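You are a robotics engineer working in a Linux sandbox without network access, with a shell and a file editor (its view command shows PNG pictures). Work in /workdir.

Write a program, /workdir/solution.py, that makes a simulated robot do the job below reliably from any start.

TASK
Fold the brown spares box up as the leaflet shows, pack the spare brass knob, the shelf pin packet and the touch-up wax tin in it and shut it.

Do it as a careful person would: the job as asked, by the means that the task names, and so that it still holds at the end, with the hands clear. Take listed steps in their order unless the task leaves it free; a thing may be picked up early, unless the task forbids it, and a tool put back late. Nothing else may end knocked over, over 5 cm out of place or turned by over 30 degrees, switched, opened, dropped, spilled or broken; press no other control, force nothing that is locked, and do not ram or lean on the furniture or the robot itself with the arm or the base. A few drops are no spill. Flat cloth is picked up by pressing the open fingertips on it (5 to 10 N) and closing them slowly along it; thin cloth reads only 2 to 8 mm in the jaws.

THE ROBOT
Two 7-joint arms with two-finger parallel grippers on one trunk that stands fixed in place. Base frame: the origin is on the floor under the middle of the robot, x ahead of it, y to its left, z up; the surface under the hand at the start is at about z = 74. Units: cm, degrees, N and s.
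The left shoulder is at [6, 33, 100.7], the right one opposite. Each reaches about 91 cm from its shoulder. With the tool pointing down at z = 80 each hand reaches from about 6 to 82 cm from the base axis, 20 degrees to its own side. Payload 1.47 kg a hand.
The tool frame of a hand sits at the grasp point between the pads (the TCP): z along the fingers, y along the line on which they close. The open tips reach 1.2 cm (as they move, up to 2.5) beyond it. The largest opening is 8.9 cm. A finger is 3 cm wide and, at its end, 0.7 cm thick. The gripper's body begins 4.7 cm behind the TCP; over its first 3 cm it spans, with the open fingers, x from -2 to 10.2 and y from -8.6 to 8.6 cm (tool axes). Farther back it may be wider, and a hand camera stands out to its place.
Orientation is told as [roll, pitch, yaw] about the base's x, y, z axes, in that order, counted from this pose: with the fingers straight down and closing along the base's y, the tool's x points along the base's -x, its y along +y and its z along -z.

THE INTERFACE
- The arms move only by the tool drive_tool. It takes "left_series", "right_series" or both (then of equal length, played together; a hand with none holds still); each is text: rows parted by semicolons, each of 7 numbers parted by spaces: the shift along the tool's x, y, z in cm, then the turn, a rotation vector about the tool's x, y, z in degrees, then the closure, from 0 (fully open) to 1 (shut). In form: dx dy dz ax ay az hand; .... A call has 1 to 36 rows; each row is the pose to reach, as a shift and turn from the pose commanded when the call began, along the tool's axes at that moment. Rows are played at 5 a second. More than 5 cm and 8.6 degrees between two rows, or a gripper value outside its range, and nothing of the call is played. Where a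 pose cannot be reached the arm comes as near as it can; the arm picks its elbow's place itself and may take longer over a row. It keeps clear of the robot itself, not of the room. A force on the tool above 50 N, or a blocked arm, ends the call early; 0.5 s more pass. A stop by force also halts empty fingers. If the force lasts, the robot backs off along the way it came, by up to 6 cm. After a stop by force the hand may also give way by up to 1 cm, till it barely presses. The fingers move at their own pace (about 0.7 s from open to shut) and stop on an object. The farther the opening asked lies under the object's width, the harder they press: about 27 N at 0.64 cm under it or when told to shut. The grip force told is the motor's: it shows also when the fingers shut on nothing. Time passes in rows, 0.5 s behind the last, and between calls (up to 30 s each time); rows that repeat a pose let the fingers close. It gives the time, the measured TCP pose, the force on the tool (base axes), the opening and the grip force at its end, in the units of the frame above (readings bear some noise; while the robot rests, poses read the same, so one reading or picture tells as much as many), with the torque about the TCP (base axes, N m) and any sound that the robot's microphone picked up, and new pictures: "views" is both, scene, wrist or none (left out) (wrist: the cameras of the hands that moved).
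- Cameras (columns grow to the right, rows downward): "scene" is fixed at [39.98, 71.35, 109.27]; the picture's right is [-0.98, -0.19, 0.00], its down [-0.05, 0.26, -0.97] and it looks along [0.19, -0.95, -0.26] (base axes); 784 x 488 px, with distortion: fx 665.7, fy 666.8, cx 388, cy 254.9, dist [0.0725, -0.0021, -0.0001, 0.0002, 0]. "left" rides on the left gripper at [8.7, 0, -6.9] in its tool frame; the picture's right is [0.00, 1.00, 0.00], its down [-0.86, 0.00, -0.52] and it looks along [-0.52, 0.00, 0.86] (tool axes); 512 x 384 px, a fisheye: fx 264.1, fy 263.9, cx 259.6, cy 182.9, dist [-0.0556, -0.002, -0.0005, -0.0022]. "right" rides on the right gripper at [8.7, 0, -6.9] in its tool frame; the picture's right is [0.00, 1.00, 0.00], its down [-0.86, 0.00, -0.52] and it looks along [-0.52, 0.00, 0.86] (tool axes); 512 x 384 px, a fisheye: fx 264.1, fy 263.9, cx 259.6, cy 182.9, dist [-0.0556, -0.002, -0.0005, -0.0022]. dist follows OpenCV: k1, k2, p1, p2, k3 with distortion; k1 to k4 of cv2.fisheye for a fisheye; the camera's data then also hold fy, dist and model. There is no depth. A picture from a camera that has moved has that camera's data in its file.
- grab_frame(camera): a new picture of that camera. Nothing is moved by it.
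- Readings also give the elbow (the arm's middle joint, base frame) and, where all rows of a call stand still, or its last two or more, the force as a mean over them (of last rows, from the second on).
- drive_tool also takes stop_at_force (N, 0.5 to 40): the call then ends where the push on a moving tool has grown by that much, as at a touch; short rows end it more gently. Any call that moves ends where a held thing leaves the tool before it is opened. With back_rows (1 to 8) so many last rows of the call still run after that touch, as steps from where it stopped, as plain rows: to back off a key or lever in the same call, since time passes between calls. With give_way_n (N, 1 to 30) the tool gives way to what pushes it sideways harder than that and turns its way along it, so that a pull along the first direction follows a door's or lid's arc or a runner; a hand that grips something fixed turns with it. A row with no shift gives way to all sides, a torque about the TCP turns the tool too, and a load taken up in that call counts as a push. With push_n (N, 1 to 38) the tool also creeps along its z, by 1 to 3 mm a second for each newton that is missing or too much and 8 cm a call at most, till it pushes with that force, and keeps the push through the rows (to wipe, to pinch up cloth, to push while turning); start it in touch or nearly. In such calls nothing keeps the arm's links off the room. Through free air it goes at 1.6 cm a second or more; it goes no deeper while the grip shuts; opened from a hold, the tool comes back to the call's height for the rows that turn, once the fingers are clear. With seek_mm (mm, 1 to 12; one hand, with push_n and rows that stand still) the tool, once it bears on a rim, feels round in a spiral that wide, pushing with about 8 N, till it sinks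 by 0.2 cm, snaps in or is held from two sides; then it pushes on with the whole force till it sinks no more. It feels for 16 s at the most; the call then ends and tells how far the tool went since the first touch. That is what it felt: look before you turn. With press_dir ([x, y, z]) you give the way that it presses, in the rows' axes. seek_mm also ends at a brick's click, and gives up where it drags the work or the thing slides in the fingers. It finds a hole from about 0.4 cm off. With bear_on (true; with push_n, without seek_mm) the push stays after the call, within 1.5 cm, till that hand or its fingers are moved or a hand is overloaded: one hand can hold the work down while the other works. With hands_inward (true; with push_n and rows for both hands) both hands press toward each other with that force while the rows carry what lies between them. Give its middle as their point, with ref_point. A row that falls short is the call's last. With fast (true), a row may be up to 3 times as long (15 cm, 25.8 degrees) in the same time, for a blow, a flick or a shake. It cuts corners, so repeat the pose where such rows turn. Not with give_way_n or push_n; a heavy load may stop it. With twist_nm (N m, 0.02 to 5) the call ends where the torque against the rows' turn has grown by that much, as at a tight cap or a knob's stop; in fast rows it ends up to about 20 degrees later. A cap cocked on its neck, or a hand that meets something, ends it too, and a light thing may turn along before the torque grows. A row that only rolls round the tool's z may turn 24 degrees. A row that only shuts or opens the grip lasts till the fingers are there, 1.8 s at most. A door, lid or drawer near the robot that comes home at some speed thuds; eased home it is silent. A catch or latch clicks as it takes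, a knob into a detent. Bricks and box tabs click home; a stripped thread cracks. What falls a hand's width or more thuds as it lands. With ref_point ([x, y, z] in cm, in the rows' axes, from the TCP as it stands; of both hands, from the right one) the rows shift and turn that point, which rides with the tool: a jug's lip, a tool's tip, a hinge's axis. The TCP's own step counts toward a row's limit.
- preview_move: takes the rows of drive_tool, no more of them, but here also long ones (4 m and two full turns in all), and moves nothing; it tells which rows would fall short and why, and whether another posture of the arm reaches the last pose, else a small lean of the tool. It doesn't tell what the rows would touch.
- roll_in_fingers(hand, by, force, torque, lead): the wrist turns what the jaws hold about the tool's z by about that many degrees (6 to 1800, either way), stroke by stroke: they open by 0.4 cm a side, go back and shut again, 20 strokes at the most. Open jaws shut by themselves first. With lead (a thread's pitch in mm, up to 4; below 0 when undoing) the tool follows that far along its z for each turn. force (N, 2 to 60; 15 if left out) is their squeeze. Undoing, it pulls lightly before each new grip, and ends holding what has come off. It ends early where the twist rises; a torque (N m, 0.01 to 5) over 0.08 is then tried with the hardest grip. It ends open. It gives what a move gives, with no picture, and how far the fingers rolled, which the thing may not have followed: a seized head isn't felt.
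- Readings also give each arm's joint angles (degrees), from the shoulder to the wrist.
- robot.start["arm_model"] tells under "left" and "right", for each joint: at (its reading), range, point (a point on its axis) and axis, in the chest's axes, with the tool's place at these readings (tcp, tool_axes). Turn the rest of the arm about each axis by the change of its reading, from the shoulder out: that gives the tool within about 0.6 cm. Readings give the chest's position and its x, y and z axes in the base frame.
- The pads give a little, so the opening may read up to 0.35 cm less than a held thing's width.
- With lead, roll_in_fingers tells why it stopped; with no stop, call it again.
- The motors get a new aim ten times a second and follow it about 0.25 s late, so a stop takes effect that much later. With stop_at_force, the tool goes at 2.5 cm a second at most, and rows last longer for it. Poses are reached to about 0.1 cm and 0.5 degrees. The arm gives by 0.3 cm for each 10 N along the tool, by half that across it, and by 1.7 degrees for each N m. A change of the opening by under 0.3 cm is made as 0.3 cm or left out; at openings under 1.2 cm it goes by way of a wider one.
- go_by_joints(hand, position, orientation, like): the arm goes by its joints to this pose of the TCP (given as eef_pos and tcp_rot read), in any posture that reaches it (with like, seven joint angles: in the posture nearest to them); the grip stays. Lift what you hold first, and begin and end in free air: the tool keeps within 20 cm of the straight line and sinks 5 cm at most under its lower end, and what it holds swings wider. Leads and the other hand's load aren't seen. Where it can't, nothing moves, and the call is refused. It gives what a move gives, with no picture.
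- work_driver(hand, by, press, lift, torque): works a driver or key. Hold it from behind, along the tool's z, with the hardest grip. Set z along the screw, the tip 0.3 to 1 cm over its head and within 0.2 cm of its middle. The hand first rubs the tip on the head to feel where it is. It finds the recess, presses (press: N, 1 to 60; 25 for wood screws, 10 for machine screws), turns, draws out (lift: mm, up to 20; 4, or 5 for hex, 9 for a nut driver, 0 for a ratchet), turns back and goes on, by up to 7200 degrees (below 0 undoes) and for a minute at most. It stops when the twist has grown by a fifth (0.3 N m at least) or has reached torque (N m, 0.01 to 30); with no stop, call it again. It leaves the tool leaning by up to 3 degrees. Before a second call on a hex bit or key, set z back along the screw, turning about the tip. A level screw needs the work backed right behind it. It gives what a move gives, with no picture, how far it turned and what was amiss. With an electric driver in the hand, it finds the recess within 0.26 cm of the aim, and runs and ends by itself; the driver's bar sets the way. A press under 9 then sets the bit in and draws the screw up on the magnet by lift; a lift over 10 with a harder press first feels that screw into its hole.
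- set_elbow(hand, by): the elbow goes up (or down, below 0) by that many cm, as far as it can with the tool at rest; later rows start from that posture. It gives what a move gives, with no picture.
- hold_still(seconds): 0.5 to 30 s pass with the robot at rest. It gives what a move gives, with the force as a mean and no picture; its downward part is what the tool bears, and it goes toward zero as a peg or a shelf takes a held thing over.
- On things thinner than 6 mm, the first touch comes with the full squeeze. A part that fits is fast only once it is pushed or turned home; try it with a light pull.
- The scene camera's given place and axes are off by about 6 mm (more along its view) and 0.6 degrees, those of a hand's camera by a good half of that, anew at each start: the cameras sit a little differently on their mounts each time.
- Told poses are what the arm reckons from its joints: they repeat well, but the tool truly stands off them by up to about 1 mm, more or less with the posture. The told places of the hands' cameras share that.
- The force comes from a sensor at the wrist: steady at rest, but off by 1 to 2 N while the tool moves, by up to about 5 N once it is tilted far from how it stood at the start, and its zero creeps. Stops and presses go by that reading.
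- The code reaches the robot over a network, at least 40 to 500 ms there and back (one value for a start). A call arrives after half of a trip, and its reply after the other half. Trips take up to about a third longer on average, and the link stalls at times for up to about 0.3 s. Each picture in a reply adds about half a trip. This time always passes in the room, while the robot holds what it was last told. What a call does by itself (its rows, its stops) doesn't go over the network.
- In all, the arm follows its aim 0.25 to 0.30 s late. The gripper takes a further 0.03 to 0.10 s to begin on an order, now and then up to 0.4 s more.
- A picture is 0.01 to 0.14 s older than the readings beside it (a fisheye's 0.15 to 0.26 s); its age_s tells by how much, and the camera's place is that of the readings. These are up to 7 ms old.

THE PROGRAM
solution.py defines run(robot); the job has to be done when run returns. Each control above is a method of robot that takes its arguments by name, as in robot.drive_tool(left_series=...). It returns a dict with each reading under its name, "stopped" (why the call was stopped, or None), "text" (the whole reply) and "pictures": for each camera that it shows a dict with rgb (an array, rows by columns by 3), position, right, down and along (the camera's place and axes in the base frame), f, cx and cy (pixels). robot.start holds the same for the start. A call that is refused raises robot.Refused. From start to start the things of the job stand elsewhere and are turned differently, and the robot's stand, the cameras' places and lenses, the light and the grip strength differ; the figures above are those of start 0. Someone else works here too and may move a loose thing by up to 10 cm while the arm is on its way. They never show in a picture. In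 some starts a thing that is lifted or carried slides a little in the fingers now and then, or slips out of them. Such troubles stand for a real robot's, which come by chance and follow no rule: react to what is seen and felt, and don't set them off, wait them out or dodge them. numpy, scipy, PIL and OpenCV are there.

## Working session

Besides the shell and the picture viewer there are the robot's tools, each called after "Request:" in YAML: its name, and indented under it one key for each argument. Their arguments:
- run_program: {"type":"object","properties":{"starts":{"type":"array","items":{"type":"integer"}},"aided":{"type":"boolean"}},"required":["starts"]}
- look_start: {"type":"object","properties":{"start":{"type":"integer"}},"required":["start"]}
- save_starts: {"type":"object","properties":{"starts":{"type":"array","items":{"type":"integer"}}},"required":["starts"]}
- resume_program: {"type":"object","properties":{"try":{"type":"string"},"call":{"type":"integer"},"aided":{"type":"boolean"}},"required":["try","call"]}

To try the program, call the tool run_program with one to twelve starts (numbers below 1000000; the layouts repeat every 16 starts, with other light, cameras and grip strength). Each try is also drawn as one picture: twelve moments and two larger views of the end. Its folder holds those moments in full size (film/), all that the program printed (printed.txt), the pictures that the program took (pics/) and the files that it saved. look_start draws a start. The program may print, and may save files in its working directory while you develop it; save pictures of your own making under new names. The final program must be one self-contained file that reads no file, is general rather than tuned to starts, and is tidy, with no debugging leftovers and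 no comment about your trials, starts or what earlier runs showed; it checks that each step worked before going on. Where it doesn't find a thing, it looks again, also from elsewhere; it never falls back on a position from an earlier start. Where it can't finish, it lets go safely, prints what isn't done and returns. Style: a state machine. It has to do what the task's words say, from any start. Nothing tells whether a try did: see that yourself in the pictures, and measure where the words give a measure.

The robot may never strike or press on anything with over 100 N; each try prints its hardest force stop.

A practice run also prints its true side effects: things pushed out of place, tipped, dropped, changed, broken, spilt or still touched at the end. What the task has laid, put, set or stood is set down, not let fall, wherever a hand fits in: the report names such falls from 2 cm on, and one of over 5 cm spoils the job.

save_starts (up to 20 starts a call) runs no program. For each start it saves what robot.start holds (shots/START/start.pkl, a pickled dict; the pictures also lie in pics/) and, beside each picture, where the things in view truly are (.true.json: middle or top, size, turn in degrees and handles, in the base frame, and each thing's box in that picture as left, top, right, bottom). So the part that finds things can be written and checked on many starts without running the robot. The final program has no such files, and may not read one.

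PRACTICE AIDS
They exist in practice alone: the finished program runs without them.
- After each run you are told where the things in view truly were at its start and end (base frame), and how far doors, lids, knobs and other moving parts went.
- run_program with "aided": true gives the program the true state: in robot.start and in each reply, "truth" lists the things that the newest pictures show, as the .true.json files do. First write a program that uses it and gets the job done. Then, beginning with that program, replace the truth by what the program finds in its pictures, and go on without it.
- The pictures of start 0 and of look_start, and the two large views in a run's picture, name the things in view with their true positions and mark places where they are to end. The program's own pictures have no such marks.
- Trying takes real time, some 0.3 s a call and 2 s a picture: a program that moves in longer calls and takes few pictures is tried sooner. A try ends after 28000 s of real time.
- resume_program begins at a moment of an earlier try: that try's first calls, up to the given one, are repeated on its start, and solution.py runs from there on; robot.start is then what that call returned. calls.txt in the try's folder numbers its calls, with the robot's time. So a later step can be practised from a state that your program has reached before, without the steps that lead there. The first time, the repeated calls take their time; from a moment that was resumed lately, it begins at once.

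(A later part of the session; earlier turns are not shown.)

```bash
cd /workdir && sed -n 430,860p src/5_job.py
```

```text
        self.arms.wait(5)
        self.move('left', [over(15), under(80), under(65), self.edge_pose(FRONT, -16, 8, 35)], step=1.5)
        look()
        self.expect('front wall', 35)
        self.park('left', attitude(180, 32), 0)
        return 'roll_front'

    def hold_back_ears(self):
        """The right fingers stand on the two back ears, which keeps both side walls upright."""
        if self.grip == ('right', 6.9):
            return
        R = attitude(90, -18)
        self.let_go()
        self.park('right', R, OPEN)
        self.move('right', self.box.pose([0, 6.9, 11], R, OPEN))
        self.see()
        self.move('right', self.box.pose([0, 6.9, 6.2], R, OPEN))
        self.push('right', -Z, 6, rows=8)
        if self.tip('right')[2] < 3.3:
            raise Setback('the fingers missed the back ears')
        self.work('right', self.box.pose([0, 6.9, self.tip('right')[2] - 0.55], R, 7.9), step=0.2)
        self.push('right', -Z, 10, rows=8, bear_on=True)
        self.log('ears', self.force('right'), self.tip('right'))
        self.grip = ('right', 6.9)
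        self.fold = Counter({**self.fold, **dict.fromkeys(SIDES, 91)})

    def rolled(self):
        return self.fold['wall top'] + self.fold['inner wall']

    def roll_front(self):
        """One finger rolls the inner wall over the ears, then the jaws pinch it to the front wall."""
        inner = finger_toward(attitude(180), Y)

        def by_back(y, z, lean, gap):
            return self.box.pose([0, y, z], attitude(180, lean), gap, inner, dy=0.3 * inner)

        def by_pad(beta, along, lean):
            y, z = front_point(90, beta, along, 68)
            y, z = (y - 0.2, z - 0.15) if beta < 145 else (y, z - 0.3)
            gap = (y - FRONT_HINGE + 0.18) * cos(lean) + max(0, -sin(lean)) * (WALL_TOP - z)
            return self.box.pose([0, y, z], attitude(180, lean), 6 if beta < 110 else gap, inner)

        if self.rolled() > 150 and self.fold['front wall'] > 80:
            return 'seat_tabs'
        self.hold_back_ears()
        self.move('left', by_back(-17.5, 9, 32, 0))
        self.see('front wall', 'wall top')
        bent = self.rolled() - 6
        self.will_bend({'front wall': 85, 'wall top': 73, 'inner wall': 105})
        self.move('left', by_back(-16.5, 5, 32, 0))
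        way = [by_back(*front_point(wall, bent, 2.9), 32, 0) for wall in (35, 45, 55, 65)]
        way += [by_back(*front_point(wall, max(bent, beta), along), 32, 6.5) for wall, beta, along in ((82, 15, 3.5), (88, 30, 3.8))]
        self.work('left', way, step=0.8)
        self.work('left', [by_back(*front_point(wall, max(bent, beta), 4), lean, 6.5)
                           for wall, beta, lean in ((90, 55, 28), (90, 78, 22), (88, 100, 15))], step=0.4, turn_step=3)
        self.log('roll', self.force('left'), truth=1)
        self.work('left', [by_pad(*station) for station in ((105, 3.9, 12), (120, 3.85, 6), (135, 3.85, 0), (148, 3.85, -6),
                                                            (158, 3.85, -12))], step=0.3, turn_step=3)
        for station in ((167, 3.75, -12), (174, 3.6, -12), (180, 3.5, -12), (186, 3.4, -8)):
            self.work('left', [by_pad(*station)] * 2, step=0.3, turn_step=3)
            self.log('roll', station[0], self.force('left'), self.tip('left', inner), self.arms.measured('left').gap, self.arms.reply['left_gripper_force'])
        self.log('rolled', truth=1)
        if self.arms.measured('left').gap > 1.7:
            raise Setback('the inner wall did not come flat to the front wall')
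        self.fold['front wall'], self.unseen = 90, []
        return 'seat_tabs'

    def seat_tabs(self):
        """Pinches the double wall flat and strokes down it, which starts the tabs into their slots."""
        def astride(z, gap):
            return self.box.pose([0, (2 * FRONT_HINGE + TOP_HINGE - INNER_HINGE) / 2, z], attitude(180), gap)

        if self.grip is None:
            self.hold_back_ears()
            self.move('left', [astride(12, 4), astride(7, 4)])
            self.work('left', astride(1.9, 4), step=1.2)
        self.work('left', [astride(1.9, 1.4)] + [astride(1.9, 0.55)] * 4, turn_step=3)
        self.log('pinch', self.force('left'), self.tip('left'), self.arms.measured('left').gap, self.arms.reply['left_gripper_force'], truth=1)
        self.work('left', astride(1.1, 0.55), step=0.2)
        self.log('stroke', self.force('left'), self.tip('left'), self.arms.clicks, truth=1)
        self.work('left', [astride(1.3, 3)] * 2)
        self.arms.rise('left', WALL_TOP + 1.5)
        return 'lock_front'

    def lock_front(self):
        """Presses on the wall top till the inner wall's two tabs have clicked home."""
        self.move('left', [self.box.pose([0, -6.75, WALL_TOP + z], attitude(180)) for z in (1.5, 1.5, 1.5, 0.5)])
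        for force in (8, 16, 26):
            self.push('left', -Z, force, rows=8)
            self.log('lock', force, self.force('left'), self.tip('left'), self.arms.clicks)
            if self.arms.clicks >= 2 and force > 10:
                break
        self.arms.rise('left', 12)
        if self.arms.clicks < 2:
            raise Setback('the tabs did not click home')
        self.fold = Counter({**self.fold, **dict.fromkeys(['front wall', 'wall top', 'inner wall', *SIDES], 90)})
        self.let_go()
        self.park('right', attitude(-90, -20), OPEN)
        self.move('left', self.box.pose([0, -3, 13], attitude(90, 26), 7))
        self.see()
        return 'raise_back'

    # ---- leaflet steps 6 and 7: the back wall, the lid's wings and its flap

    def hold_tray(self):
        self.hold('left', -1, attitude(90, 26), 7)

    def look_at_lid(self, *panels):
        self.move('right', self.box.pose([0, 20, 24], attitude(-90, -15), OPEN))
        self.see(*panels)

    def raise_back(self):
        def under(a):
            r = np.interp(a, [6, 8, 13, 30, 60], [21.2, 20.5, 19.5, 17.5, 16])
            return self.edge_pose(BACK, BACK_HINGE + r * cos(a) + 0.15 * sin(a), 0.15 + r * sin(a),
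                                  np.interp(a, [6, 8], [40, 48]))

        self.hold_tray()
        if self.fold['back wall'] < 20:
            self.move('right', self.box.pose([0, 22, 14], attitude(-90), OPEN))
            self.see()
        hinge, along, _ = lid_axes(self.fold['back wall'], self.fold['lid'])
        self.will_bend({'back wall': 44})
        self.lift_edge('right', BACK, BACK_HINGE, FLAP_EDGE, (hinge + (FLAP_EDGE - LID_HINGE) * along)[2], 4)
        self.work('right', [under(a) for a in [*np.linspace(6.3, 8, 6), *np.linspace(11, 98, 22)]], step=1.2, turn_step=4)
        self.arms.wait(5)
        self.work('right', [under(a) for a in np.linspace(98, 50, 8)], step=2)
        self.move('right', [self.edge_pose(BACK, 25, 13, 48), self.edge_pose(BACK, 27, 24, 40)])
        self.look_at_lid('lid')
        self.expect('back wall', 30)
        return 'crease_wings'

    def crease_wings(self):
        self.hold_tray()
        for sx in (FAR, NEAR):
            name = wing_name(sx)
            if self.fold[name] < 36:
                self.will_bend({name: 53})
                self.twist_wing(sx)
                self.look_at_lid()
                self.expect(name, 36)
        return 'crease_flap'

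    def twist_wing(self, sx):
        """Takes a wing by its faces and turns it about its crease."""
        hinge, along, inward = lid_axes(self.fold['back wall'] + self.fold['lid'] + 9, 3)

        def at(a, gap, back=0.0, slant=17):
            out = cos(a) * sx * X + sin(a) * inward
            R = tool_axes(sx * (sin(slant) * along - cos(slant) * out), -(cos(slant) * along + sin(slant) * out))
            return self.box.pose(hinge + sx * WING_HINGE * X + (9.4 + back) * along + 2.4 * out, R)._replace(gap=gap)

        self.move('right', [at(0, OPEN, 9, 0), at(0, OPEN, 3)])
        self.move('right', at(0, OPEN))
        self.work('right', [at(0, gap) for gap in (7, 5, 3, 1.5, 0, 0)] + [at(a, 0) for a in np.linspace(5, 105, 21)])
        self.move('right', [at(a, 0) for a in np.linspace(98, 55, 7)] + [at(55, 3)] * 2 + [at(55, 3, 4), at(40, 3, 10, 0)])

    def crease_flap(self):
        """Takes the lid's flap by its faces and turns it about its crease."""
        rest = self.fold['back wall'] + self.fold['lid'] + 2

        def at(wall, a, gap, back=0.0):
            hinge, along, inward = lid_axes(wall, 3)
            out = cos(a) * along + sin(a) * inward
            R = tool_axes(sin(15) * out - cos(15) * X, -cos(15) * out - sin(15) * X)
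            return self.box.pose(hinge + LID_LENGTH * along + (1.2 + back) * out, R)._replace(gap=gap)

        self.hold_tray()
        self.will_bend({'lid flap': 48})
        self.move('right', at(rest + 7, 0, OPEN, 5))
        self.move('right', at(rest, 0, OPEN))
        self.work('right', [at(rest, 0, gap) for gap in (7, 5, 3, 1.5, 0, 0)]
                  + [at(rest - 0.1 * a, a, 0) for a in np.linspace(5, 98, 21)])
        self.move('right', [at(rest, a, 0) for a in np.linspace(92, 55, 7)] + [at(rest, 55, 3)] * 2 + [at(rest, 55, 3, 7)])
        self.look_at_lid()
        self.expect('lid flap', 30)
        self.park('right', attitude(-90, -25), OPEN)
        self.let_go()
        return 'pack'

    # ---- packing

    def pack(self):
        """Packs the next spare; one that leaves the fingers no room has to wait for its neighbour."""
        waiting = [name for name in SPARES if name not in self.packed]
        if not waiting:
            self.arms.rise('left', 11)
            self.park('left', attitude(45, 28), 0)
            return 'close_wings'
        name = next((name for name in waiting if name not in self.eyes.spares
                     or self.plan_grasp(name, self.eyes.spares[name]).room > 0), waiting[0])
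        self.look_for(name)
        if not self.is_packed(name):
            grasp = self.pick(name)
            try:
                self.see()
                self.set_down(name, grasp, in_box=not grasp.nod)
            except Setback:
                if self.holding():
                    self.set_down(name, grasp, in_box=False)
                raise
            self.look_for(name)
        if self.is_packed(name):
            self.packed.append(name)
        elif len(self.grasps[name]) > 4:
            raise Setback(f'the {name} is not in the box')
        return 'pack'

    def is_packed(self, name):
        """In its spot, which is clear of the flap and the wings; after many tries, anywhere in the box."""
        place = self.box.from_base(self.eyes.spares[name].origin)[:2]
        inside = np.all(np.abs(place) < [SIDE_HINGE, EAR_HINGE]) and len(self.grasps[name]) > 3
        return inside or np.linalg.norm(place - SPARES[name].spot) < 1.3

    def plan_grasp(self, name, place):
        """How the hand is best turned to take a spare: with room for the fingers, and straight
        down where the arm reaches that far."""
        spare = SPARES[name]
        around = [footprint(frame, *SPARES[other][:2]) for other, frame in self.eyes.spares.items() if other != name]
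        around += [footprint(self.eyes.dish, *DISH, hollow=True)] if self.eyes.dish else []
        around = np.vstack(around + [footprint(self.box, 2 * SIDE_HINGE + 0.5, 2 * BACK_HINGE + 0.5, hollow=True)])
        away = np.degrees(np.arctan2(*(place.origin - SHOULDER['left'])[1::-1]))
        if spare.width < spare.length:
            ways = [(place.yaw + 90 * k, spare[1 - k % 2]) for k in range(4)]
        else:
            ways = [(heading, spare.width) for heading in range(0, 360, 10)]
        choices = []
        for (heading, width), nod in product(ways, (0, 12, 24, 36, 45)):
            R, half = turn(Z, heading) @ attitude(0, 0, -nod), width / 2 + 2
            room = clearance(around, Frame(place.x, place.y, heading), (-FINGER_HALF, FINGER_HALF), (-half, half))
            twist = abs(wrap(heading - away + 40))
            cost = (max(0, wrist_reach('left', place.origin - R[:, 2], R) - self.REACH) + nod / 60 + (nod > 0) / 2
                    + twist / 400 + 5 * (twist > 115) + (width - spare.width) / 5 - min(room, 0.8)
                    + sum(abs(wrap(heading - tried.heading, 180)) < 25 for tried in self.grasps[name]) / 3)
            choices.append((cost, Grasp(R, heading, nod, width, room)))
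        return min(choices, key=lambda choice: choice[0])[1]

    def over(self, place, grasp, z, gap):
        return Frame(place.x, place.y, 0).pose(z * Z, grasp.R, gap)

    def look_for(self, name):
        """Looks where a spare was last seen, and then around the table."""
        places = [self.eyes.spares.get(name), self.eyes.dish]
        places += [Frame(*self.box.to_base([x, y, 0])[:2], 0) for x, y in ((0, -16), (0, -2), (12, -24), (-12, -28), (0, -40))]
        for k, place in enumerate(filter(None, places)):
            if k or np.linalg.norm(self.arms.tip('left') - place.origin - 11 * Z) > 3:
                if self.arms.tip('left')[2] < TABLE_Z + 10:
                    self.arms.rise('left', 11)
                self.move('left', self.over(place, self.plan_grasp(name, place), 18 if k else 12, OPEN))
            if name in self.eyes.find_spares(self.eyes.view('left')):
                self.log('found', name, self.eyes.spares[name])
                return
        raise Setback(f'the {name} was not found')

    def holding(self):
        return self.arms.aim['left'].gap < 0.6 < self.arms.measured('left').gap - 0.3

    def pick(self, name):
        """Brings the fingers over a spare till it shows where they are, and takes it up."""
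        arms = self.arms
        for _ in range(4):
            place = self.eyes.spares[name]
            grasp = self.plan_grasp(name, place)
            slant = FINGER_HALF * sin(grasp.nod)
            self.move('left', self.over(place, grasp, 6.3 + slant, OPEN))
            if name not in self.eyes.find_spares(self.eyes.view('left')):
                self.look_for(name)
            elif np.linalg.norm(self.eyes.spares[name].origin - place.origin) < 0.8:
                break
        place, low, opening = self.eyes.spares[name], DISH_FLOOR + 0.15 + slant, grasp.width + 1.7
        self.log('pick', name, place, grasp[1:])
        self.grasps[name].append(grasp)
        self.move('left', self.over(place, grasp, 5.6 + slant, opening))
        if arms.drive({'left': self.over(place, grasp, low, opening)}, step=0.5, stop_at_force=4):
            low = arms.tip('left')[2] - TABLE_Z + 0.15
            if low - slant > SPARES[name].height - 0.2:
                raise Setback(f'the fingers met something beside the {name}')
        closing = [self.over(place, grasp, low, gap) for gap in grasp.width + np.array([1.2, 0.6, 0])]
        self.work('left', closing + [closing[-1]._replace(gap=0.4)] * 3)
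        self.log('grip', low, arms.measured('left').gap, arms.reply['left_gripper_force'], self.force('left'))
        self.work('left', arms.shifted('left', (2.3 if list(SPARES)[0] in self.packed + [name] else 3.1) * Z), step=0.8, carrying=True)
        if not self.holding():
            raise Setback(f'the {name} is not in the fingers')
        return grasp

    def set_down(self, name, grasp, in_box):
        """Carries a spare low over the table and sets it into its spot in the box; or else in front
        of the box, where it can be taken again from straight above."""
        spare, arms, held = SPARES[name], self.arms, self.arms.aim['left']
        R = self.box.axes.T @ held.R if grasp.nod else attitude(spare.hand_yaw)
        low, clear = 0.15 + FINGER_HALF * sin(grasp.nod), WALL_TOP + 1
        (_, y, z), porch = self.tip('left'), (spare.spot[0], -13.5)
        spot = spare.spot if in_box else porch

        def at(place, z):
            return self.box.pose([*place, z], R, grasp.width)._replace(gap=held.gap)

        height = z if y < -11 else max(z, clear + low)
        way = [arms.shifted('left', (height - z) * Z)]
        way += [at(porch, height)] if y < -11 or not in_box else []
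        way += [at(porch, clear + low)] if y < -11 and in_box else []
        way += [at(spot, clear + low)] if in_box else []
        try:
            self.work('left', way, step=2.5, carrying=True)
            arms.drive({'left': at(spot, low + CARD * in_box - 0.2)}, step=0.45, stop_at_force=3.5, carrying=True)
        finally:
            self.eyes.spares[name] = Frame(*arms.tip('left')[:2], 0)
        self.log('set', self.tip('left'), self.force('left'), arms.measured('left').gap)
        if not self.holding():
            raise Setback(f'the {name} slipped out of the fingers')
        if in_box and self.tip('left')[2] > 2.2:
            arms.rise('left', clear + low + 1)
            raise Setback(f'the {name} met something on its way into the box')
        gap = arms.measured('left').gap
        self.work('left', [arms.shifted('left', 0 * Z, gap + more) for more in (0, 0.6, 1.2, 1.5)])
        self.work('left', arms.shifted('left', 5 * Z), step=1.7)
        self.move('left', arms.shifted('left', (11 - self.tip('left')[2]) * Z, OPEN))

    # ---- leaflet step 8: shutting the lid

    def lid_hand(self, back, lid, along, slope, gap=OPEN, off=0.0):
        """The right hand with one fingertip on the lid's back and the other beside the far wing."""
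        hinge, u, inward = lid_axes(back, lid)
        roll = np.degrees(np.arcsin(2.5 / (gap + 0.2)))
        R = tool_axes(np.array([0, cos(slope), -sin(slope)]),
                      cos(roll) * np.array([0, -sin(slope), -cos(slope)]) + sin(roll) * X)
        finger = finger_toward(R, X)
        return self.box.pose(hinge + along * u - (CARD / 2 + off) * inward - 2.2 * X, R, gap, finger,
                             -FINGER_HALF, 0.2 * finger)

    def close_wings(self):
        """Brings the lid over the tray, and lowers it with both wings pressed inside the side walls."""
        def stop_hand(x, y, z):
            R = attitude(0, 28)
            return self.box.pose([x, y, z], R, dy=SHUT_HALF * finger_toward(R, Y))

        def wing_hand(slope, x):
            hinge, along, inward = lid_axes(90, 90 - slope)
            return self.box.pose(hinge + 8.5 * along + 2 * inward + x * X, attitude(0, 25, 12), dx=-FINGER_HALF)

        def both(slopes, xs, gaps):
            stations = np.column_stack(np.broadcast_arrays(slopes, xs, gaps))
            self.arms.work({'left': [wing_hand(a, x) for a, x, _ in stations],
                            'right': [self.lid_hand(90, 90 - a, 10, a, gap) for a, _, gap in stations]})
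            self.log('lid', stations[-1], self.force('left'), self.force('right'), truth=1)

        if self.fold['lid'] > 52:
            return 'tuck_flap'
        self.move('left', stop_hand(-2, -11, 12))
        self.see('back wall')
        back, lid = self.fold['back wall'], self.fold['lid']
        self.will_bend({'back wall': 90, 'lid': 60})
        self.move('left', stop_hand(-2, -8.5, 4.5))
        self.work('left', stop_hand(-2, -7.4, 4.5), step=0.4)
        self.move('right', [self.lid_hand(back + 11, lid, 24, 35, off=3), self.lid_hand(back - 2, lid, 18, 50, off=3),
                            self.lid_hand(back - 2, lid, 11.8, 50, off=2)])
        self.work('right', [self.lid_hand(*station, 50) for station in np.linspace((back, lid, 11.8), (90, max(11, lid), 10.9), 8)], step=1.2)
        self.work('right', [self.lid_hand(90, a, along, min(50, 90 - a))
                            for a, along in np.linspace((max(11, lid), 10.9), (44, 10), 8)], step=0.8)
        self.work('left', stop_hand(-2, -9.5, 4.5), step=0.5)
        self.move('left', [stop_hand(10, -12, 8), wing_hand(46, 12)])
        both(46, np.linspace(11, 7.9, 7), np.linspace(OPEN, 5.9, 7))
        for x, gap in ((7.5, 5.3), (7.3, 4.9)):
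            both([46] * 3, x, gap)
            both(np.linspace(44, 35, 6), x, gap)
            if self.force('right')[2] < 7:
                break
        else:
            raise Setback('a wing stands on its side wall')
        both(np.linspace(33, 25, 5), np.linspace(x, 7.6, 5), np.linspace(gap, 5.6, 5))
        both(25, np.linspace(8, 11, 6), np.linspace(6.1, OPEN, 6))
        self.arms.travel({'left': self.arms.shifted('left', self.box.axes @ [0, -5, 8]),
                          'right': self.arms.shifted('right', self.box.axes @ [0, 4, 6])})
        self.fold, self.unseen = Counter({**self.fold, **dict.fromkeys(WINGS, 88)}), ['lid']
        self.move('left', self.box.pose([0, -15, 15], attitude(90, 30), OPEN))
        self.see()
        self.expect('lid', 52)
        return 'tuck_flap'

    def tuck_flap(self):
        """Bends the flap in and lowers the lid, while the right fingers back the box."""
        def backing(y, z):
            return self.box.pose([0, y, z], attitude(90, -28), 7, dx=-FINGER_HALF)

        def straddle(slope, flap, off=0.0, lift=0.0):
            hinge, along, inward = lid_axes(90, 90 - slope)
            down, inside = cos(flap) * along + sin(flap) * inward, cos(flap) * inward - sin(flap) * along
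            on_lid = hinge + 10.3 * along - (CARD / 2 + lift) * inward
            on_flap = hinge + LID_LENGTH * along + 2.4 * down - CARD / 2 * inside
            span = on_lid - on_flap
            R = tool_axes(-X, np.cross(unit(span), X))
            finger = finger_toward(R, -span)
            return self.box.pose(on_flap + (0.15 - off) * R[:, 2], R, np.linalg.norm(span) - 0.2, finger, dy=0.1 * finger)

        slope, flap = 90 - self.fold['lid'], 45
        self.will_bend({'lid': 90})
        self.move('right', backing(11, 12))
        self.move('right', backing(9.5, 4.2))
        self.work('right', backing(BACK_HINGE + 0.05, 4.2), step=0.4)
        if slope > 17:
            self.move('left', straddle(slope, flap, 4, 1.5))
            self.move('left', straddle(slope, flap, 0.5, 1.5))
            self.work('left', [straddle(slope - 4 * t, flap + (107 - flap) * t, 0, 1.5 * (1 - t))
                               for t in np.linspace(0, 1, 12)], step=0.6)
            self.log('folded', self.force('left'), self.force('right'), truth=1)
            self.work('left', [straddle(a, 107) for a in np.linspace(slope - 4, 13, 10)], step=0.6)
            self.log('in', self.force('left'), self.force('right'), truth=1)
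            self.work('left', [straddle(13, 85), straddle(13, 85, 4)], step=1)
        self.fold['lid flap'] = 89
        self.move('left', self.box.pose([0, -5.8, 10.5], attitude(90)))
        self.work('left', self.box.pose([0, -5.8, WALL_TOP + 0.3], attitude(90)), step=0.6)
        self.push('left', -Z, 12, rows=8)
        self.log('pressed', self.force('left'), self.force('right'), self.tip('left'), truth=1)
        self.work('right', backing(9.5, 4.2), step=0.5)
        self.arms.rise('left', 12)
        self.move('right', backing(13, 14))
        self.move('left', self.box.pose([0, -12, 14], attitude(90, 30), OPEN))
        self.see()
        self.expect('lid', 86)
        self.park('left')
        self.park('right')
        return None


def run(robot):
    Job(robot).run()
```

```bash
cd /workdir && cat dev/hooks.py dev/dry.py dev/t9.py dev/t12.py mk.py dev/vis.py
```

```text
# ---- development hooks: logging only
import json, time, traceback
np.set_printoptions(precision=2, suppress=True, linewidth=200)
LOG=open('log.txt','w')
TN={'right side':'near side','left side':'far side','right front ear':'near front ear','left front ear':'far front ear','right back ear':'near back ear','left back ear':'far back ear','right lid wing':'near wing','left lid wing':'far wing'}
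AB=lambda n:''.join(w[0] for w in n.split()).upper() if n!='far wing' else 'FWg'
class Truth:
    def __init__(s): s.T={}; s.fold={}; s.box=None; s.tilt=0
    def take(s,r):
        new={t['name']:t for t in r.get('truth',[]) or []}; s.T.update(new)
        for n,t in new.items():
            if 'now' in t: k=n.replace('brown spares box ',''); s.fold[TN.get(k,k)]=t['now']
        if 'brown spares box' in new:
            b=new['brown spares box']; c=np.array(b['centre'][:2]); yaw=b['yaw']%360
            ref={'right side':(8.15,0),'left side':(-8.15,0),'front wall':(0,-7.17),'back wall':(0,7.16)}
            P=[((0,0),c)]+[(v,np.array(new['brown spares box '+k]['pivot'][:2])) for k,v in ref.items() if 'brown spares box '+k in new]
            a=np.array([p[0] for p in P],float); w=np.array([p[1] for p in P])
            if len(P)>=3:
                a0,w0=a-a.mean(0),w-w.mean(0); y=np.degrees(np.arctan2((a0[:,0]*w0[:,1]-a0[:,1]*w0[:,0]).sum(),(a0*w0).sum()))%360
                yaw=float(np.clip(y,yaw-0.5,yaw+0.5)); c=w.mean(0)-turn(Z,yaw)[:2,:2]@a.mean(0)
            s.box=Frame(c[0],c[1],yaw); s.tilt=b['tilt']
    def text(s,job):
        if not s.box: return ''
        e=[*job.box.from_base(s.box.origin)[:2],wrap(s.box.yaw-job.box.yaw)] if job.box else [0,0,0]
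        return '| '+' '.join('%s=%d'%(AB(k),round(s.fold[k])) for k in PANELS if abs(s.fold.get(k,0))>=1.5)+' off=(%.1f %.1f %.1f)'%tuple(e)+(' tilt %s'%s.tilt)*bool(s.tilt)
TR=Truth()
def _fmt(v):
    if isinstance(v,Frame): return '[%.1f %.1f %.0f]'%(v.x,v.y,v.yaw)
    if isinstance(v,dict): return '{'+', '.join('%s:%s'%(k.split()[-1],_fmt(x)) for k,x in v.items())+'}'
    if isinstance(v,(np.ndarray,tuple)): return '('+' '.join(map(_fmt,v))+')'
    return '%.2f'%v if isinstance(v,(float,np.floating)) else str(v)
def _out(*a): print(*map(_fmt,a),file=LOG,flush=True)
def _log(self,*a,truth=0):
    r=self.robot
    if a[0]=='==':
        _out('   q',*[x for h in HANDS for x in (h[0],r.lo[h].round().astype(int),r.hi[h].round().astype(int))]) if r.n else None
        for h in HANDS: r.lo[h][:]=999; r.hi[h][:]=-999
        STATE[0]=a[1]; return _out(*a,'call',r.n,'t',r.clock,time.strftime('%H:%M:%S'))
    if a[0]=='see':
        return _out('  see',r.n,self.box,'q%.2f'%LAST['q'],'n%d'%LAST['n'],' '.join('%s%s=%d'%(AB(n),'*'*(n in a[1]),self.fold[n]) for n in PANELS if n in a[1] or abs(self.fold[n]-TR.fold.get(n,self.fold[n]))>5),TR.text(self))
    if a[0]=='FAILED': print('FAILED',*a[1:],'call',r.n); truth=1
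    if a[0] in('found','pick') and a[1] in TR.T: a=(*a,'| true',np.array(TR.T[a[1]]['centre']),TR.T[a[1]]['yaw'])
    t=''
    if truth and TR.box: r.grab_frame(camera='scene'); t=TR.text(self)
    _out(*a,t)
Job.log=_log
STATE=['']; LAST={'q':0,'n':0}; SEES=[]
_fit,_find=fit,Eyes.find_box
def fit(*a,**k):
    r=_fit(*a,**k); LAST['n']+=1; LAST['q']=max(LAST['q'],r[2]); return r
def _find_box(self,pictures,box,fold,panels=(),**k):
    LAST.update(q=0,n=0)
    SEES.append(dict(call=self.robot.n,state=STATE[0],hands=[p.hand for p in pictures],prior=[box.x,box.y,box.yaw],prior_fold={n:float(v) for n,v in fold.items()},panels=list(panels),mounts={h:list(map(float,m)) for h,m in self.mounts.items()},box=TR.box and [TR.box.x,TR.box.y,TR.box.yaw],fold=dict(TR.fold)))
    json.dump(SEES,open('see.json','w'))
    try: return _find(self,pictures,box,fold,panels,**k)
    except Setback: _out('  NOT SEEN',self.robot.n,LAST['q']); raise
Eyes.find_box=_find_box
class Spy:
    def __init__(s,r): s._r=r; s.n=0; s.clock=0; s.start=r.start; s.Refused=r.Refused; s.lo={h:np.full(7,999.) for h in HANDS}; s.hi={h:np.full(7,-999.) for h in HANDS}; TR.take(r.start)
    def __getattr__(s,k):
        f=getattr(s._r,k)
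        def g(**kw):
            r=f(**kw); s.n+=1; TR.take(r)
            ex=[l for l in r['text'].split('\n') if l.strip() and not l.startswith(('left_','right_','chest','clock','taken','left joints','right joints'))]
            if ex and k!="grab_frame": _out("   >>",s.n,k,[e[:130] for e in ex])
            for h in HANDS:
                if h+'_joint angles' in r: q=np.array(r[h+'_joint angles']); s.lo[h]=np.minimum(s.lo[h],q); s.hi[h]=np.maximum(s.hi[h],q)
            s.clock=r.get('clock',s.clock)
            return r
        return g
def run(robot):
    job=Job(Spy(robot))
    try: job.run()
    except Exception: traceback.print_exc(file=LOG); LOG.flush(); raise
    job.log('end',job.robot.n,job.robot.clock,truth=1)
exec(open('/workdir/dev/vis.py').read())
STATE=['']
def spheres(p,R,gap):
    L=[(0,s*(gap/2+0.4),z,r) for s in(-1,1) for z,r in((0,1.4),(-2.5,1.7))]+[(0,s*(gap/2*0.6+3.6),-5.5,2.1) for s in(-1,1)]+[(0,s*2,-9,4.2) for s in (-1,1)]+[(0,0,z,4.8) for z in(-13,-17,-21,-25)]+[(8.7,0,-7.5,2.4),(6,0,-11,2),(9.5,0,-10.5,2)]
    L=np.array(L,float); return p+L[:,:3]@R.T,L[:,3]
class Fake:
    Refused=RuntimeError
    def __init__(s,st,T):
        s.st=st; s.P={'left':Pose(np.array([43,17,100.]),TOOL_DOWN,OPEN),'right':Pose(np.array([43,-17,100.]),TOOL_DOWN,OPEN)}; s.stat={}; s.held=None
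        s.things={n:Frame(*T[n]['centre'][:2],T[n]['yaw']) for n in SPARES}; s.start=s.rep(); s.calls=0; s.rows=0; s.trace=[]
    def rep(s,text=''):
        r={'stopped':None,'text':text}
        for h,(p,R,g) in s.P.items():
            f=np.zeros(3)
            if STATE[0]=="slide_blank" and p[2]<77: f=JOB[0].box.axes@Y*(-7 if h=="left" else 7)
            if STATE[0]=="start_sides" and p[2]<81 and abs(JOB[0].box.from_base(p)[0])<14.6: f=JOB[0].box.axes@X*(26 if h=='left' else -26)
            if STATE[0]=="start_sides": p=p+max(0,74.22-(p+R[:,2]*tip_length(g))[2])*Z
            if STATE[0]=='pack' and h=='left':
                if g<0.6 and not s.held and p[2]<80: s.held=min(s.things,key=lambda n:np.linalg.norm(s.things[n].origin-p))
                if g>0.6: s.held=None
                if s.held: g=SPARES[s.held].width; s.things[s.held]=Frame(*(p+R[:,2]*tip_length(g))[:2],s.things[s.held].yaw)
            r.update({h+'_eef_pos':p,h+'_tcp_rot':Rotation.from_matrix(R@TOOL_DOWN).as_euler('xyz',degrees=True),h+'_finger_gap':g,h+'_ft_force':f,h+'_gripper_force':20})
        return r
    def check(s):
        st=s.stat.setdefault(STATE[0],dict(clear=99,lo=[99,99],hi=[0,0],low=99,far=0,rows=0)); st['rows']+=1
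        (a,ra),(b,rb)=[spheres(*s.P[h]) for h in HANDS]
        D=(np.linalg.norm(a[:,None]-b[None],axis=-1)-ra[:,None]-rb[None]); d=D.min()
        if d<st['clear']: st['clear']=d; st['at']=s.calls; i,k=np.unravel_index(D.argmin(),D.shape); st['pair']=(int(i),int(k),JOB[0].box.from_base(a[i]).round().tolist(),JOB[0].box.from_base(b[k]).round().tolist()) if JOB[0].box else None
        st['low']=min(st['low'],(a[4:,2]-ra[4:]).min()-74,(b[4:,2]-rb[4:]).min()-74)
        for i,h in enumerate(HANDS):
            w=wrist_reach(h,*s.P[h][:2]); st['lo'][i]=min(st['lo'][i],w); st['hi'][i]=max(st['hi'][i],w)
        s.trace.append((STATE[0],dict(s.P),JOB[0].box))
    def drive_tool(s,left_series=None,right_series=None,**kw):
        s.calls+=1; P0=dict(s.P); S={h:np.array([r.split() for r in t.split(';')],float) for h,t in(('left',left_series),('right',right_series)) if t}
        for i in range(len(next(iter(S.values())))):
            s.rows+=1
            for h,rows in S.items():
                r=rows[i]; p=P0[h].p+P0[h].R@r[:3]; R=P0[h].R@Rotation.from_rotvec(r[3:6],degrees=True).as_matrix()
                assert np.linalg.norm(p-s.P[h].p)<5 and angle_between(R,s.P[h].R)<8.6,(STATE,h,angle_between(R,s.P[h].R))
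                s.P[h]=Pose(p,R,np.interp(r[6],[0,.25,.5,.75,.9,1],[OPEN,6.69,4.4,2.21,.8,0]))
            s.check()
        return s.rep('click, click' if STATE[0]=='lock_front' else '')
    def go_by_joints(s,**k): return s.rep()
    def hold_still(s,**k): return s.rep()
    def grab_frame(s,camera): return s.st
Real=Eyes
class Eyes(Real):
    def view(s,h): return Real.view(s,h) if STATE[0]=='survey' else None
    def find_box(s,pics,box,fold,panels=(),**k):
        if STATE[0]=='survey': b=s.robot.T['brown spares box']; box=Frame(*b['centre'][:2],b['yaw']%360)
        return box,fold
    def calibrate(s,v,b): return b
    def find_spares(s,p):
        if p: Real.find_spares(s,p)
        s.spares.update(s.robot.things); return dict(s.robot.things)
exec(open('/workdir/src/5_job.py').read())
def _log(self,*a,**k):
    if a[0]=='==': STATE[0]=a[1]
    if a[0]=='FAILED': print('   ',*a)
    if a[0]=='pick': self.robot.picks.append('%s h%.0f n%d r%.1f'%(a[1].split()[-1],a[3][0],a[3][1],a[3][3]))
Job.log=_log
JOB=[None]
def dry(k,verbose=True):
    STATE[0]=''; st,T=shot(k); T.update({n:t for n,t in EXTRA.get(k,{}).items() if n not in T})
    r=Fake(st,T); r.T=T; r.picks=[]; j=JOB[0]=Job(r); j.run()
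    if verbose:
        for k,v in r.stat.items(): print('%-16s rows %d clear %.1f (call %d) low %.1f reach L %.0f-%.0f R %.0f-%.0f'%(k,v['rows'],v['clear'],v['at'],v['low'],v['lo'][0],v['hi'][0],v['lo'][1],v['hi'][1]),v['pair'] if v['clear']<5 else '')
        print(r.calls,'calls',r.rows,'rows')
    return r,j
EXTRA={}
if __name__=='__main__':
    for k in map(int,sys.argv[1:]):
        try: r,j=dry(k,len(sys.argv)==2)
        except KeyError as e: print(k,'missing',e); continue
        S=r.stat; w=j.work_place
        print(k,'edge',j.eyes.table_edge,'work (%.0f %.0f %.0f)'%(w.x,w.y,w.yaw),' '.join('%s%s:%s=%.0f'%(f,'LR'[i],n,S[n][f][i]) for f in('lo','hi') for i in(0,1) for n in S if not 22<S[n][f][i]<62.5),r.picks)
exec(open('/workdir/dev/vis.py').read())
# overlay of truth on the pictures of sees: run call [run call ...]
rows=[]
for run,call in zip(sys.argv[1::2],map(int,sys.argv[2::2])):
    r,P=seen(run,call); tb,tf=Frame(*r['box']),Counter(r['fold'])
    b,f,q=fit(P,Frame(*r['prior']),Counter(r['prior_fold']),r['panels'])
    print(run,call,'fit q %.2f'%q,tb.from_base(b.origin)[:2],'%.1f'%(b.yaw-tb.yaw),{n:(round(f[n]),round(tf[n])) for n in PANELS if abs(f[n]-tf[n])>4},'truth support',[(len(s),round(float(s.mean()),2)) for p in P for s in [edge_support([p],tb,tf)]])
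    rows.append(np.hstack([overlay(p,tb,tf,k=float(os.environ.get('K',1.6)),mask=True) for p in P]))
cv2.imwrite('v/a.png',np.vstack(rows))
# replays the recorded looks of a batch with the present vision
exec(open('/workdir/dev/vis.py').read())
import multiprocessing as mp
cv2.setNumThreads(1)
AB=lambda n:''.join(w[0] for w in n.split()).upper() if n!='far wing' else 'FWg'
def one(a):
    run,call=a; r,P=seen(run,call); tb,tf=Frame(*r['box']),Counter(r['fold']); t=time.process_time()
    pf=Counter({n:v if n in r['panels'] or abs(v-tf[n])<5 else tf[n] for n,v in r['prior_fold'].items()})
    if r['state']=='fold_sides' and len(r['panels'])==2: pf.update({n:20-pf[n] for n in r['panels']})
    try: b,f=Eyes(None).find_box(P,Frame(*r['prior']),[pf],r['panels'])
    except Setback: return run,call,r['state'],np.full(3,9.),{},0
    return run,call,r['state'],np.array([*tb.from_base(b.origin)[:2],b.yaw-tb.yaw]),{AB(n):round(f[n]-tf[n]) for n in r['panels']},time.process_time()-t
J=[(os.path.basename(run),r['call']) for run in sorted(glob.glob('/workdir/runs/%s_*'%sys.argv[1])) for i,r in enumerate(load(os.path.basename(run))) if r['box'] and r['state']!='survey' and (r['panels'] or i<4) and i<30 and (len(sys.argv)<3 or r['state'] in sys.argv[2:])]
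with mp.Pool(2) as p: R=p.map(one,J)
for st in dict.fromkeys(r[2] for r in R):
    S=[r for r in R if r[2]==st]; E=np.array([r[3] for r in S]); A={}
    for r in S:
        for n,v in r[4].items(): A.setdefault(n,[]).append(v)
    print(st,len(S),'mean',E.mean(0),'max',abs(E).max(0),' '.join('%s %d..%d'%(n,min(v),max(v)) for n,v in A.items()),'%.1fs'%np.mean([r[5] for r in S]))
for r in R:
    if abs(r[3][:2]).max()>.3 or abs(r[3][2])>.8 or any(abs(v)>9 for v in r[4].values()): print(r[:5])
import sys,re
src=''.join(open('/workdir/src/'+f).read() for f in ('1_head.py','2_arms.py','3_box.py','4a_fit.py','4b_eyes.py','5_job.py'))
if sys.argv[1:]==['final']:
    src=re.sub(r'(?m)^ *self\.log\(.*\n','',src)
else:
    src+=open('/workdir/dev/hooks.py').read()
compile(src,'solution.py','exec')
open('/workdir/solution.py','w').write(src); print(len(src.splitlines()),'lines')
import json,glob,time,sys
exec(''.join(open('/workdir/src/'+f).read() for f in ('1_head.py','2_arms.py','3_box.py','4a_fit.py')))
import os
if os.path.exists('/workdir/src/4b_eyes.py'): exec(open('/workdir/src/4b_eyes.py').read())
np.set_printoptions(precision=2,suppress=True,linewidth=200)
def load(run): return json.load(open('/workdir/runs/%s/see.json'%run))
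def datas(run,r):
    z=np.load('/workdir/runs/%s/see%03d.npz'%(run,r['n'])); return {h:dict(c,rgb=z[h]) for h,c in r['cams'].items()}
def pics(run,r,mounts=None): return [Picture(h,d,(mounts or {}).get(h,np.zeros(6))) for h,d in datas(run,r).items()]
def overlay(p,box,fold,k=2,mask=False):
    im=cv2.resize(p.rgb[...,::-1],None,fx=k,fy=k,interpolation=cv2.INTER_CUBIC).copy()
    if mask: im[cv2.resize(p.usable,None,fx=k,fy=k)<0.5,0]=200
    e=Edges(p,box,fold)
    for u,v in p.project(e.points(place_panels(box,fold))): cv2.circle(im,(int(round((u+.5)*k-.5)),int(round((v+.5)*k-.5))),1,(0,255,0),-1)
    return im
import pickle
def shot(k):
    st=pickle.load(open('/workdir/shots/%d/start.pkl'%k,'rb')); T={}
    for n in ('left','right','scene'):
        for t in json.load(open(f'/workdir/shots/{k}/pics/000_{n}.true.json'))['things']: T[t['name']]=t
    return st,T
EDGE=[43,28.5,38,43,38,33,43,43,29,48,33,38,34,28,43,43]
def pic(run,call,hand,mount=None):
    G=[int(l.split()[0]) for l in open('/workdir/runs/%s/calls.txt'%run) if 'grab_frame' in l]
    F=sorted(f[:-4] for f in glob.glob('/workdir/runs/%s/pics/*.png'%run) if '/000_' not in f); f=F[G.index(call)]; assert f.endswith(hand),f
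    d=json.load(open(f+'.json')); d['rgb']=cv2.imread(f+'.png')[...,::-1].copy()
    return Picture(hand,d,np.zeros(6) if mount is None else np.array(mount))
def seen(run,call):
    r=next(r for r in load(run) if r['call']==call); n=len(r['hands'])
    return r,[pic(run,call-n+1+i,h,r['mounts'][h]) for i,h in enumerate(r['hands'])]
```

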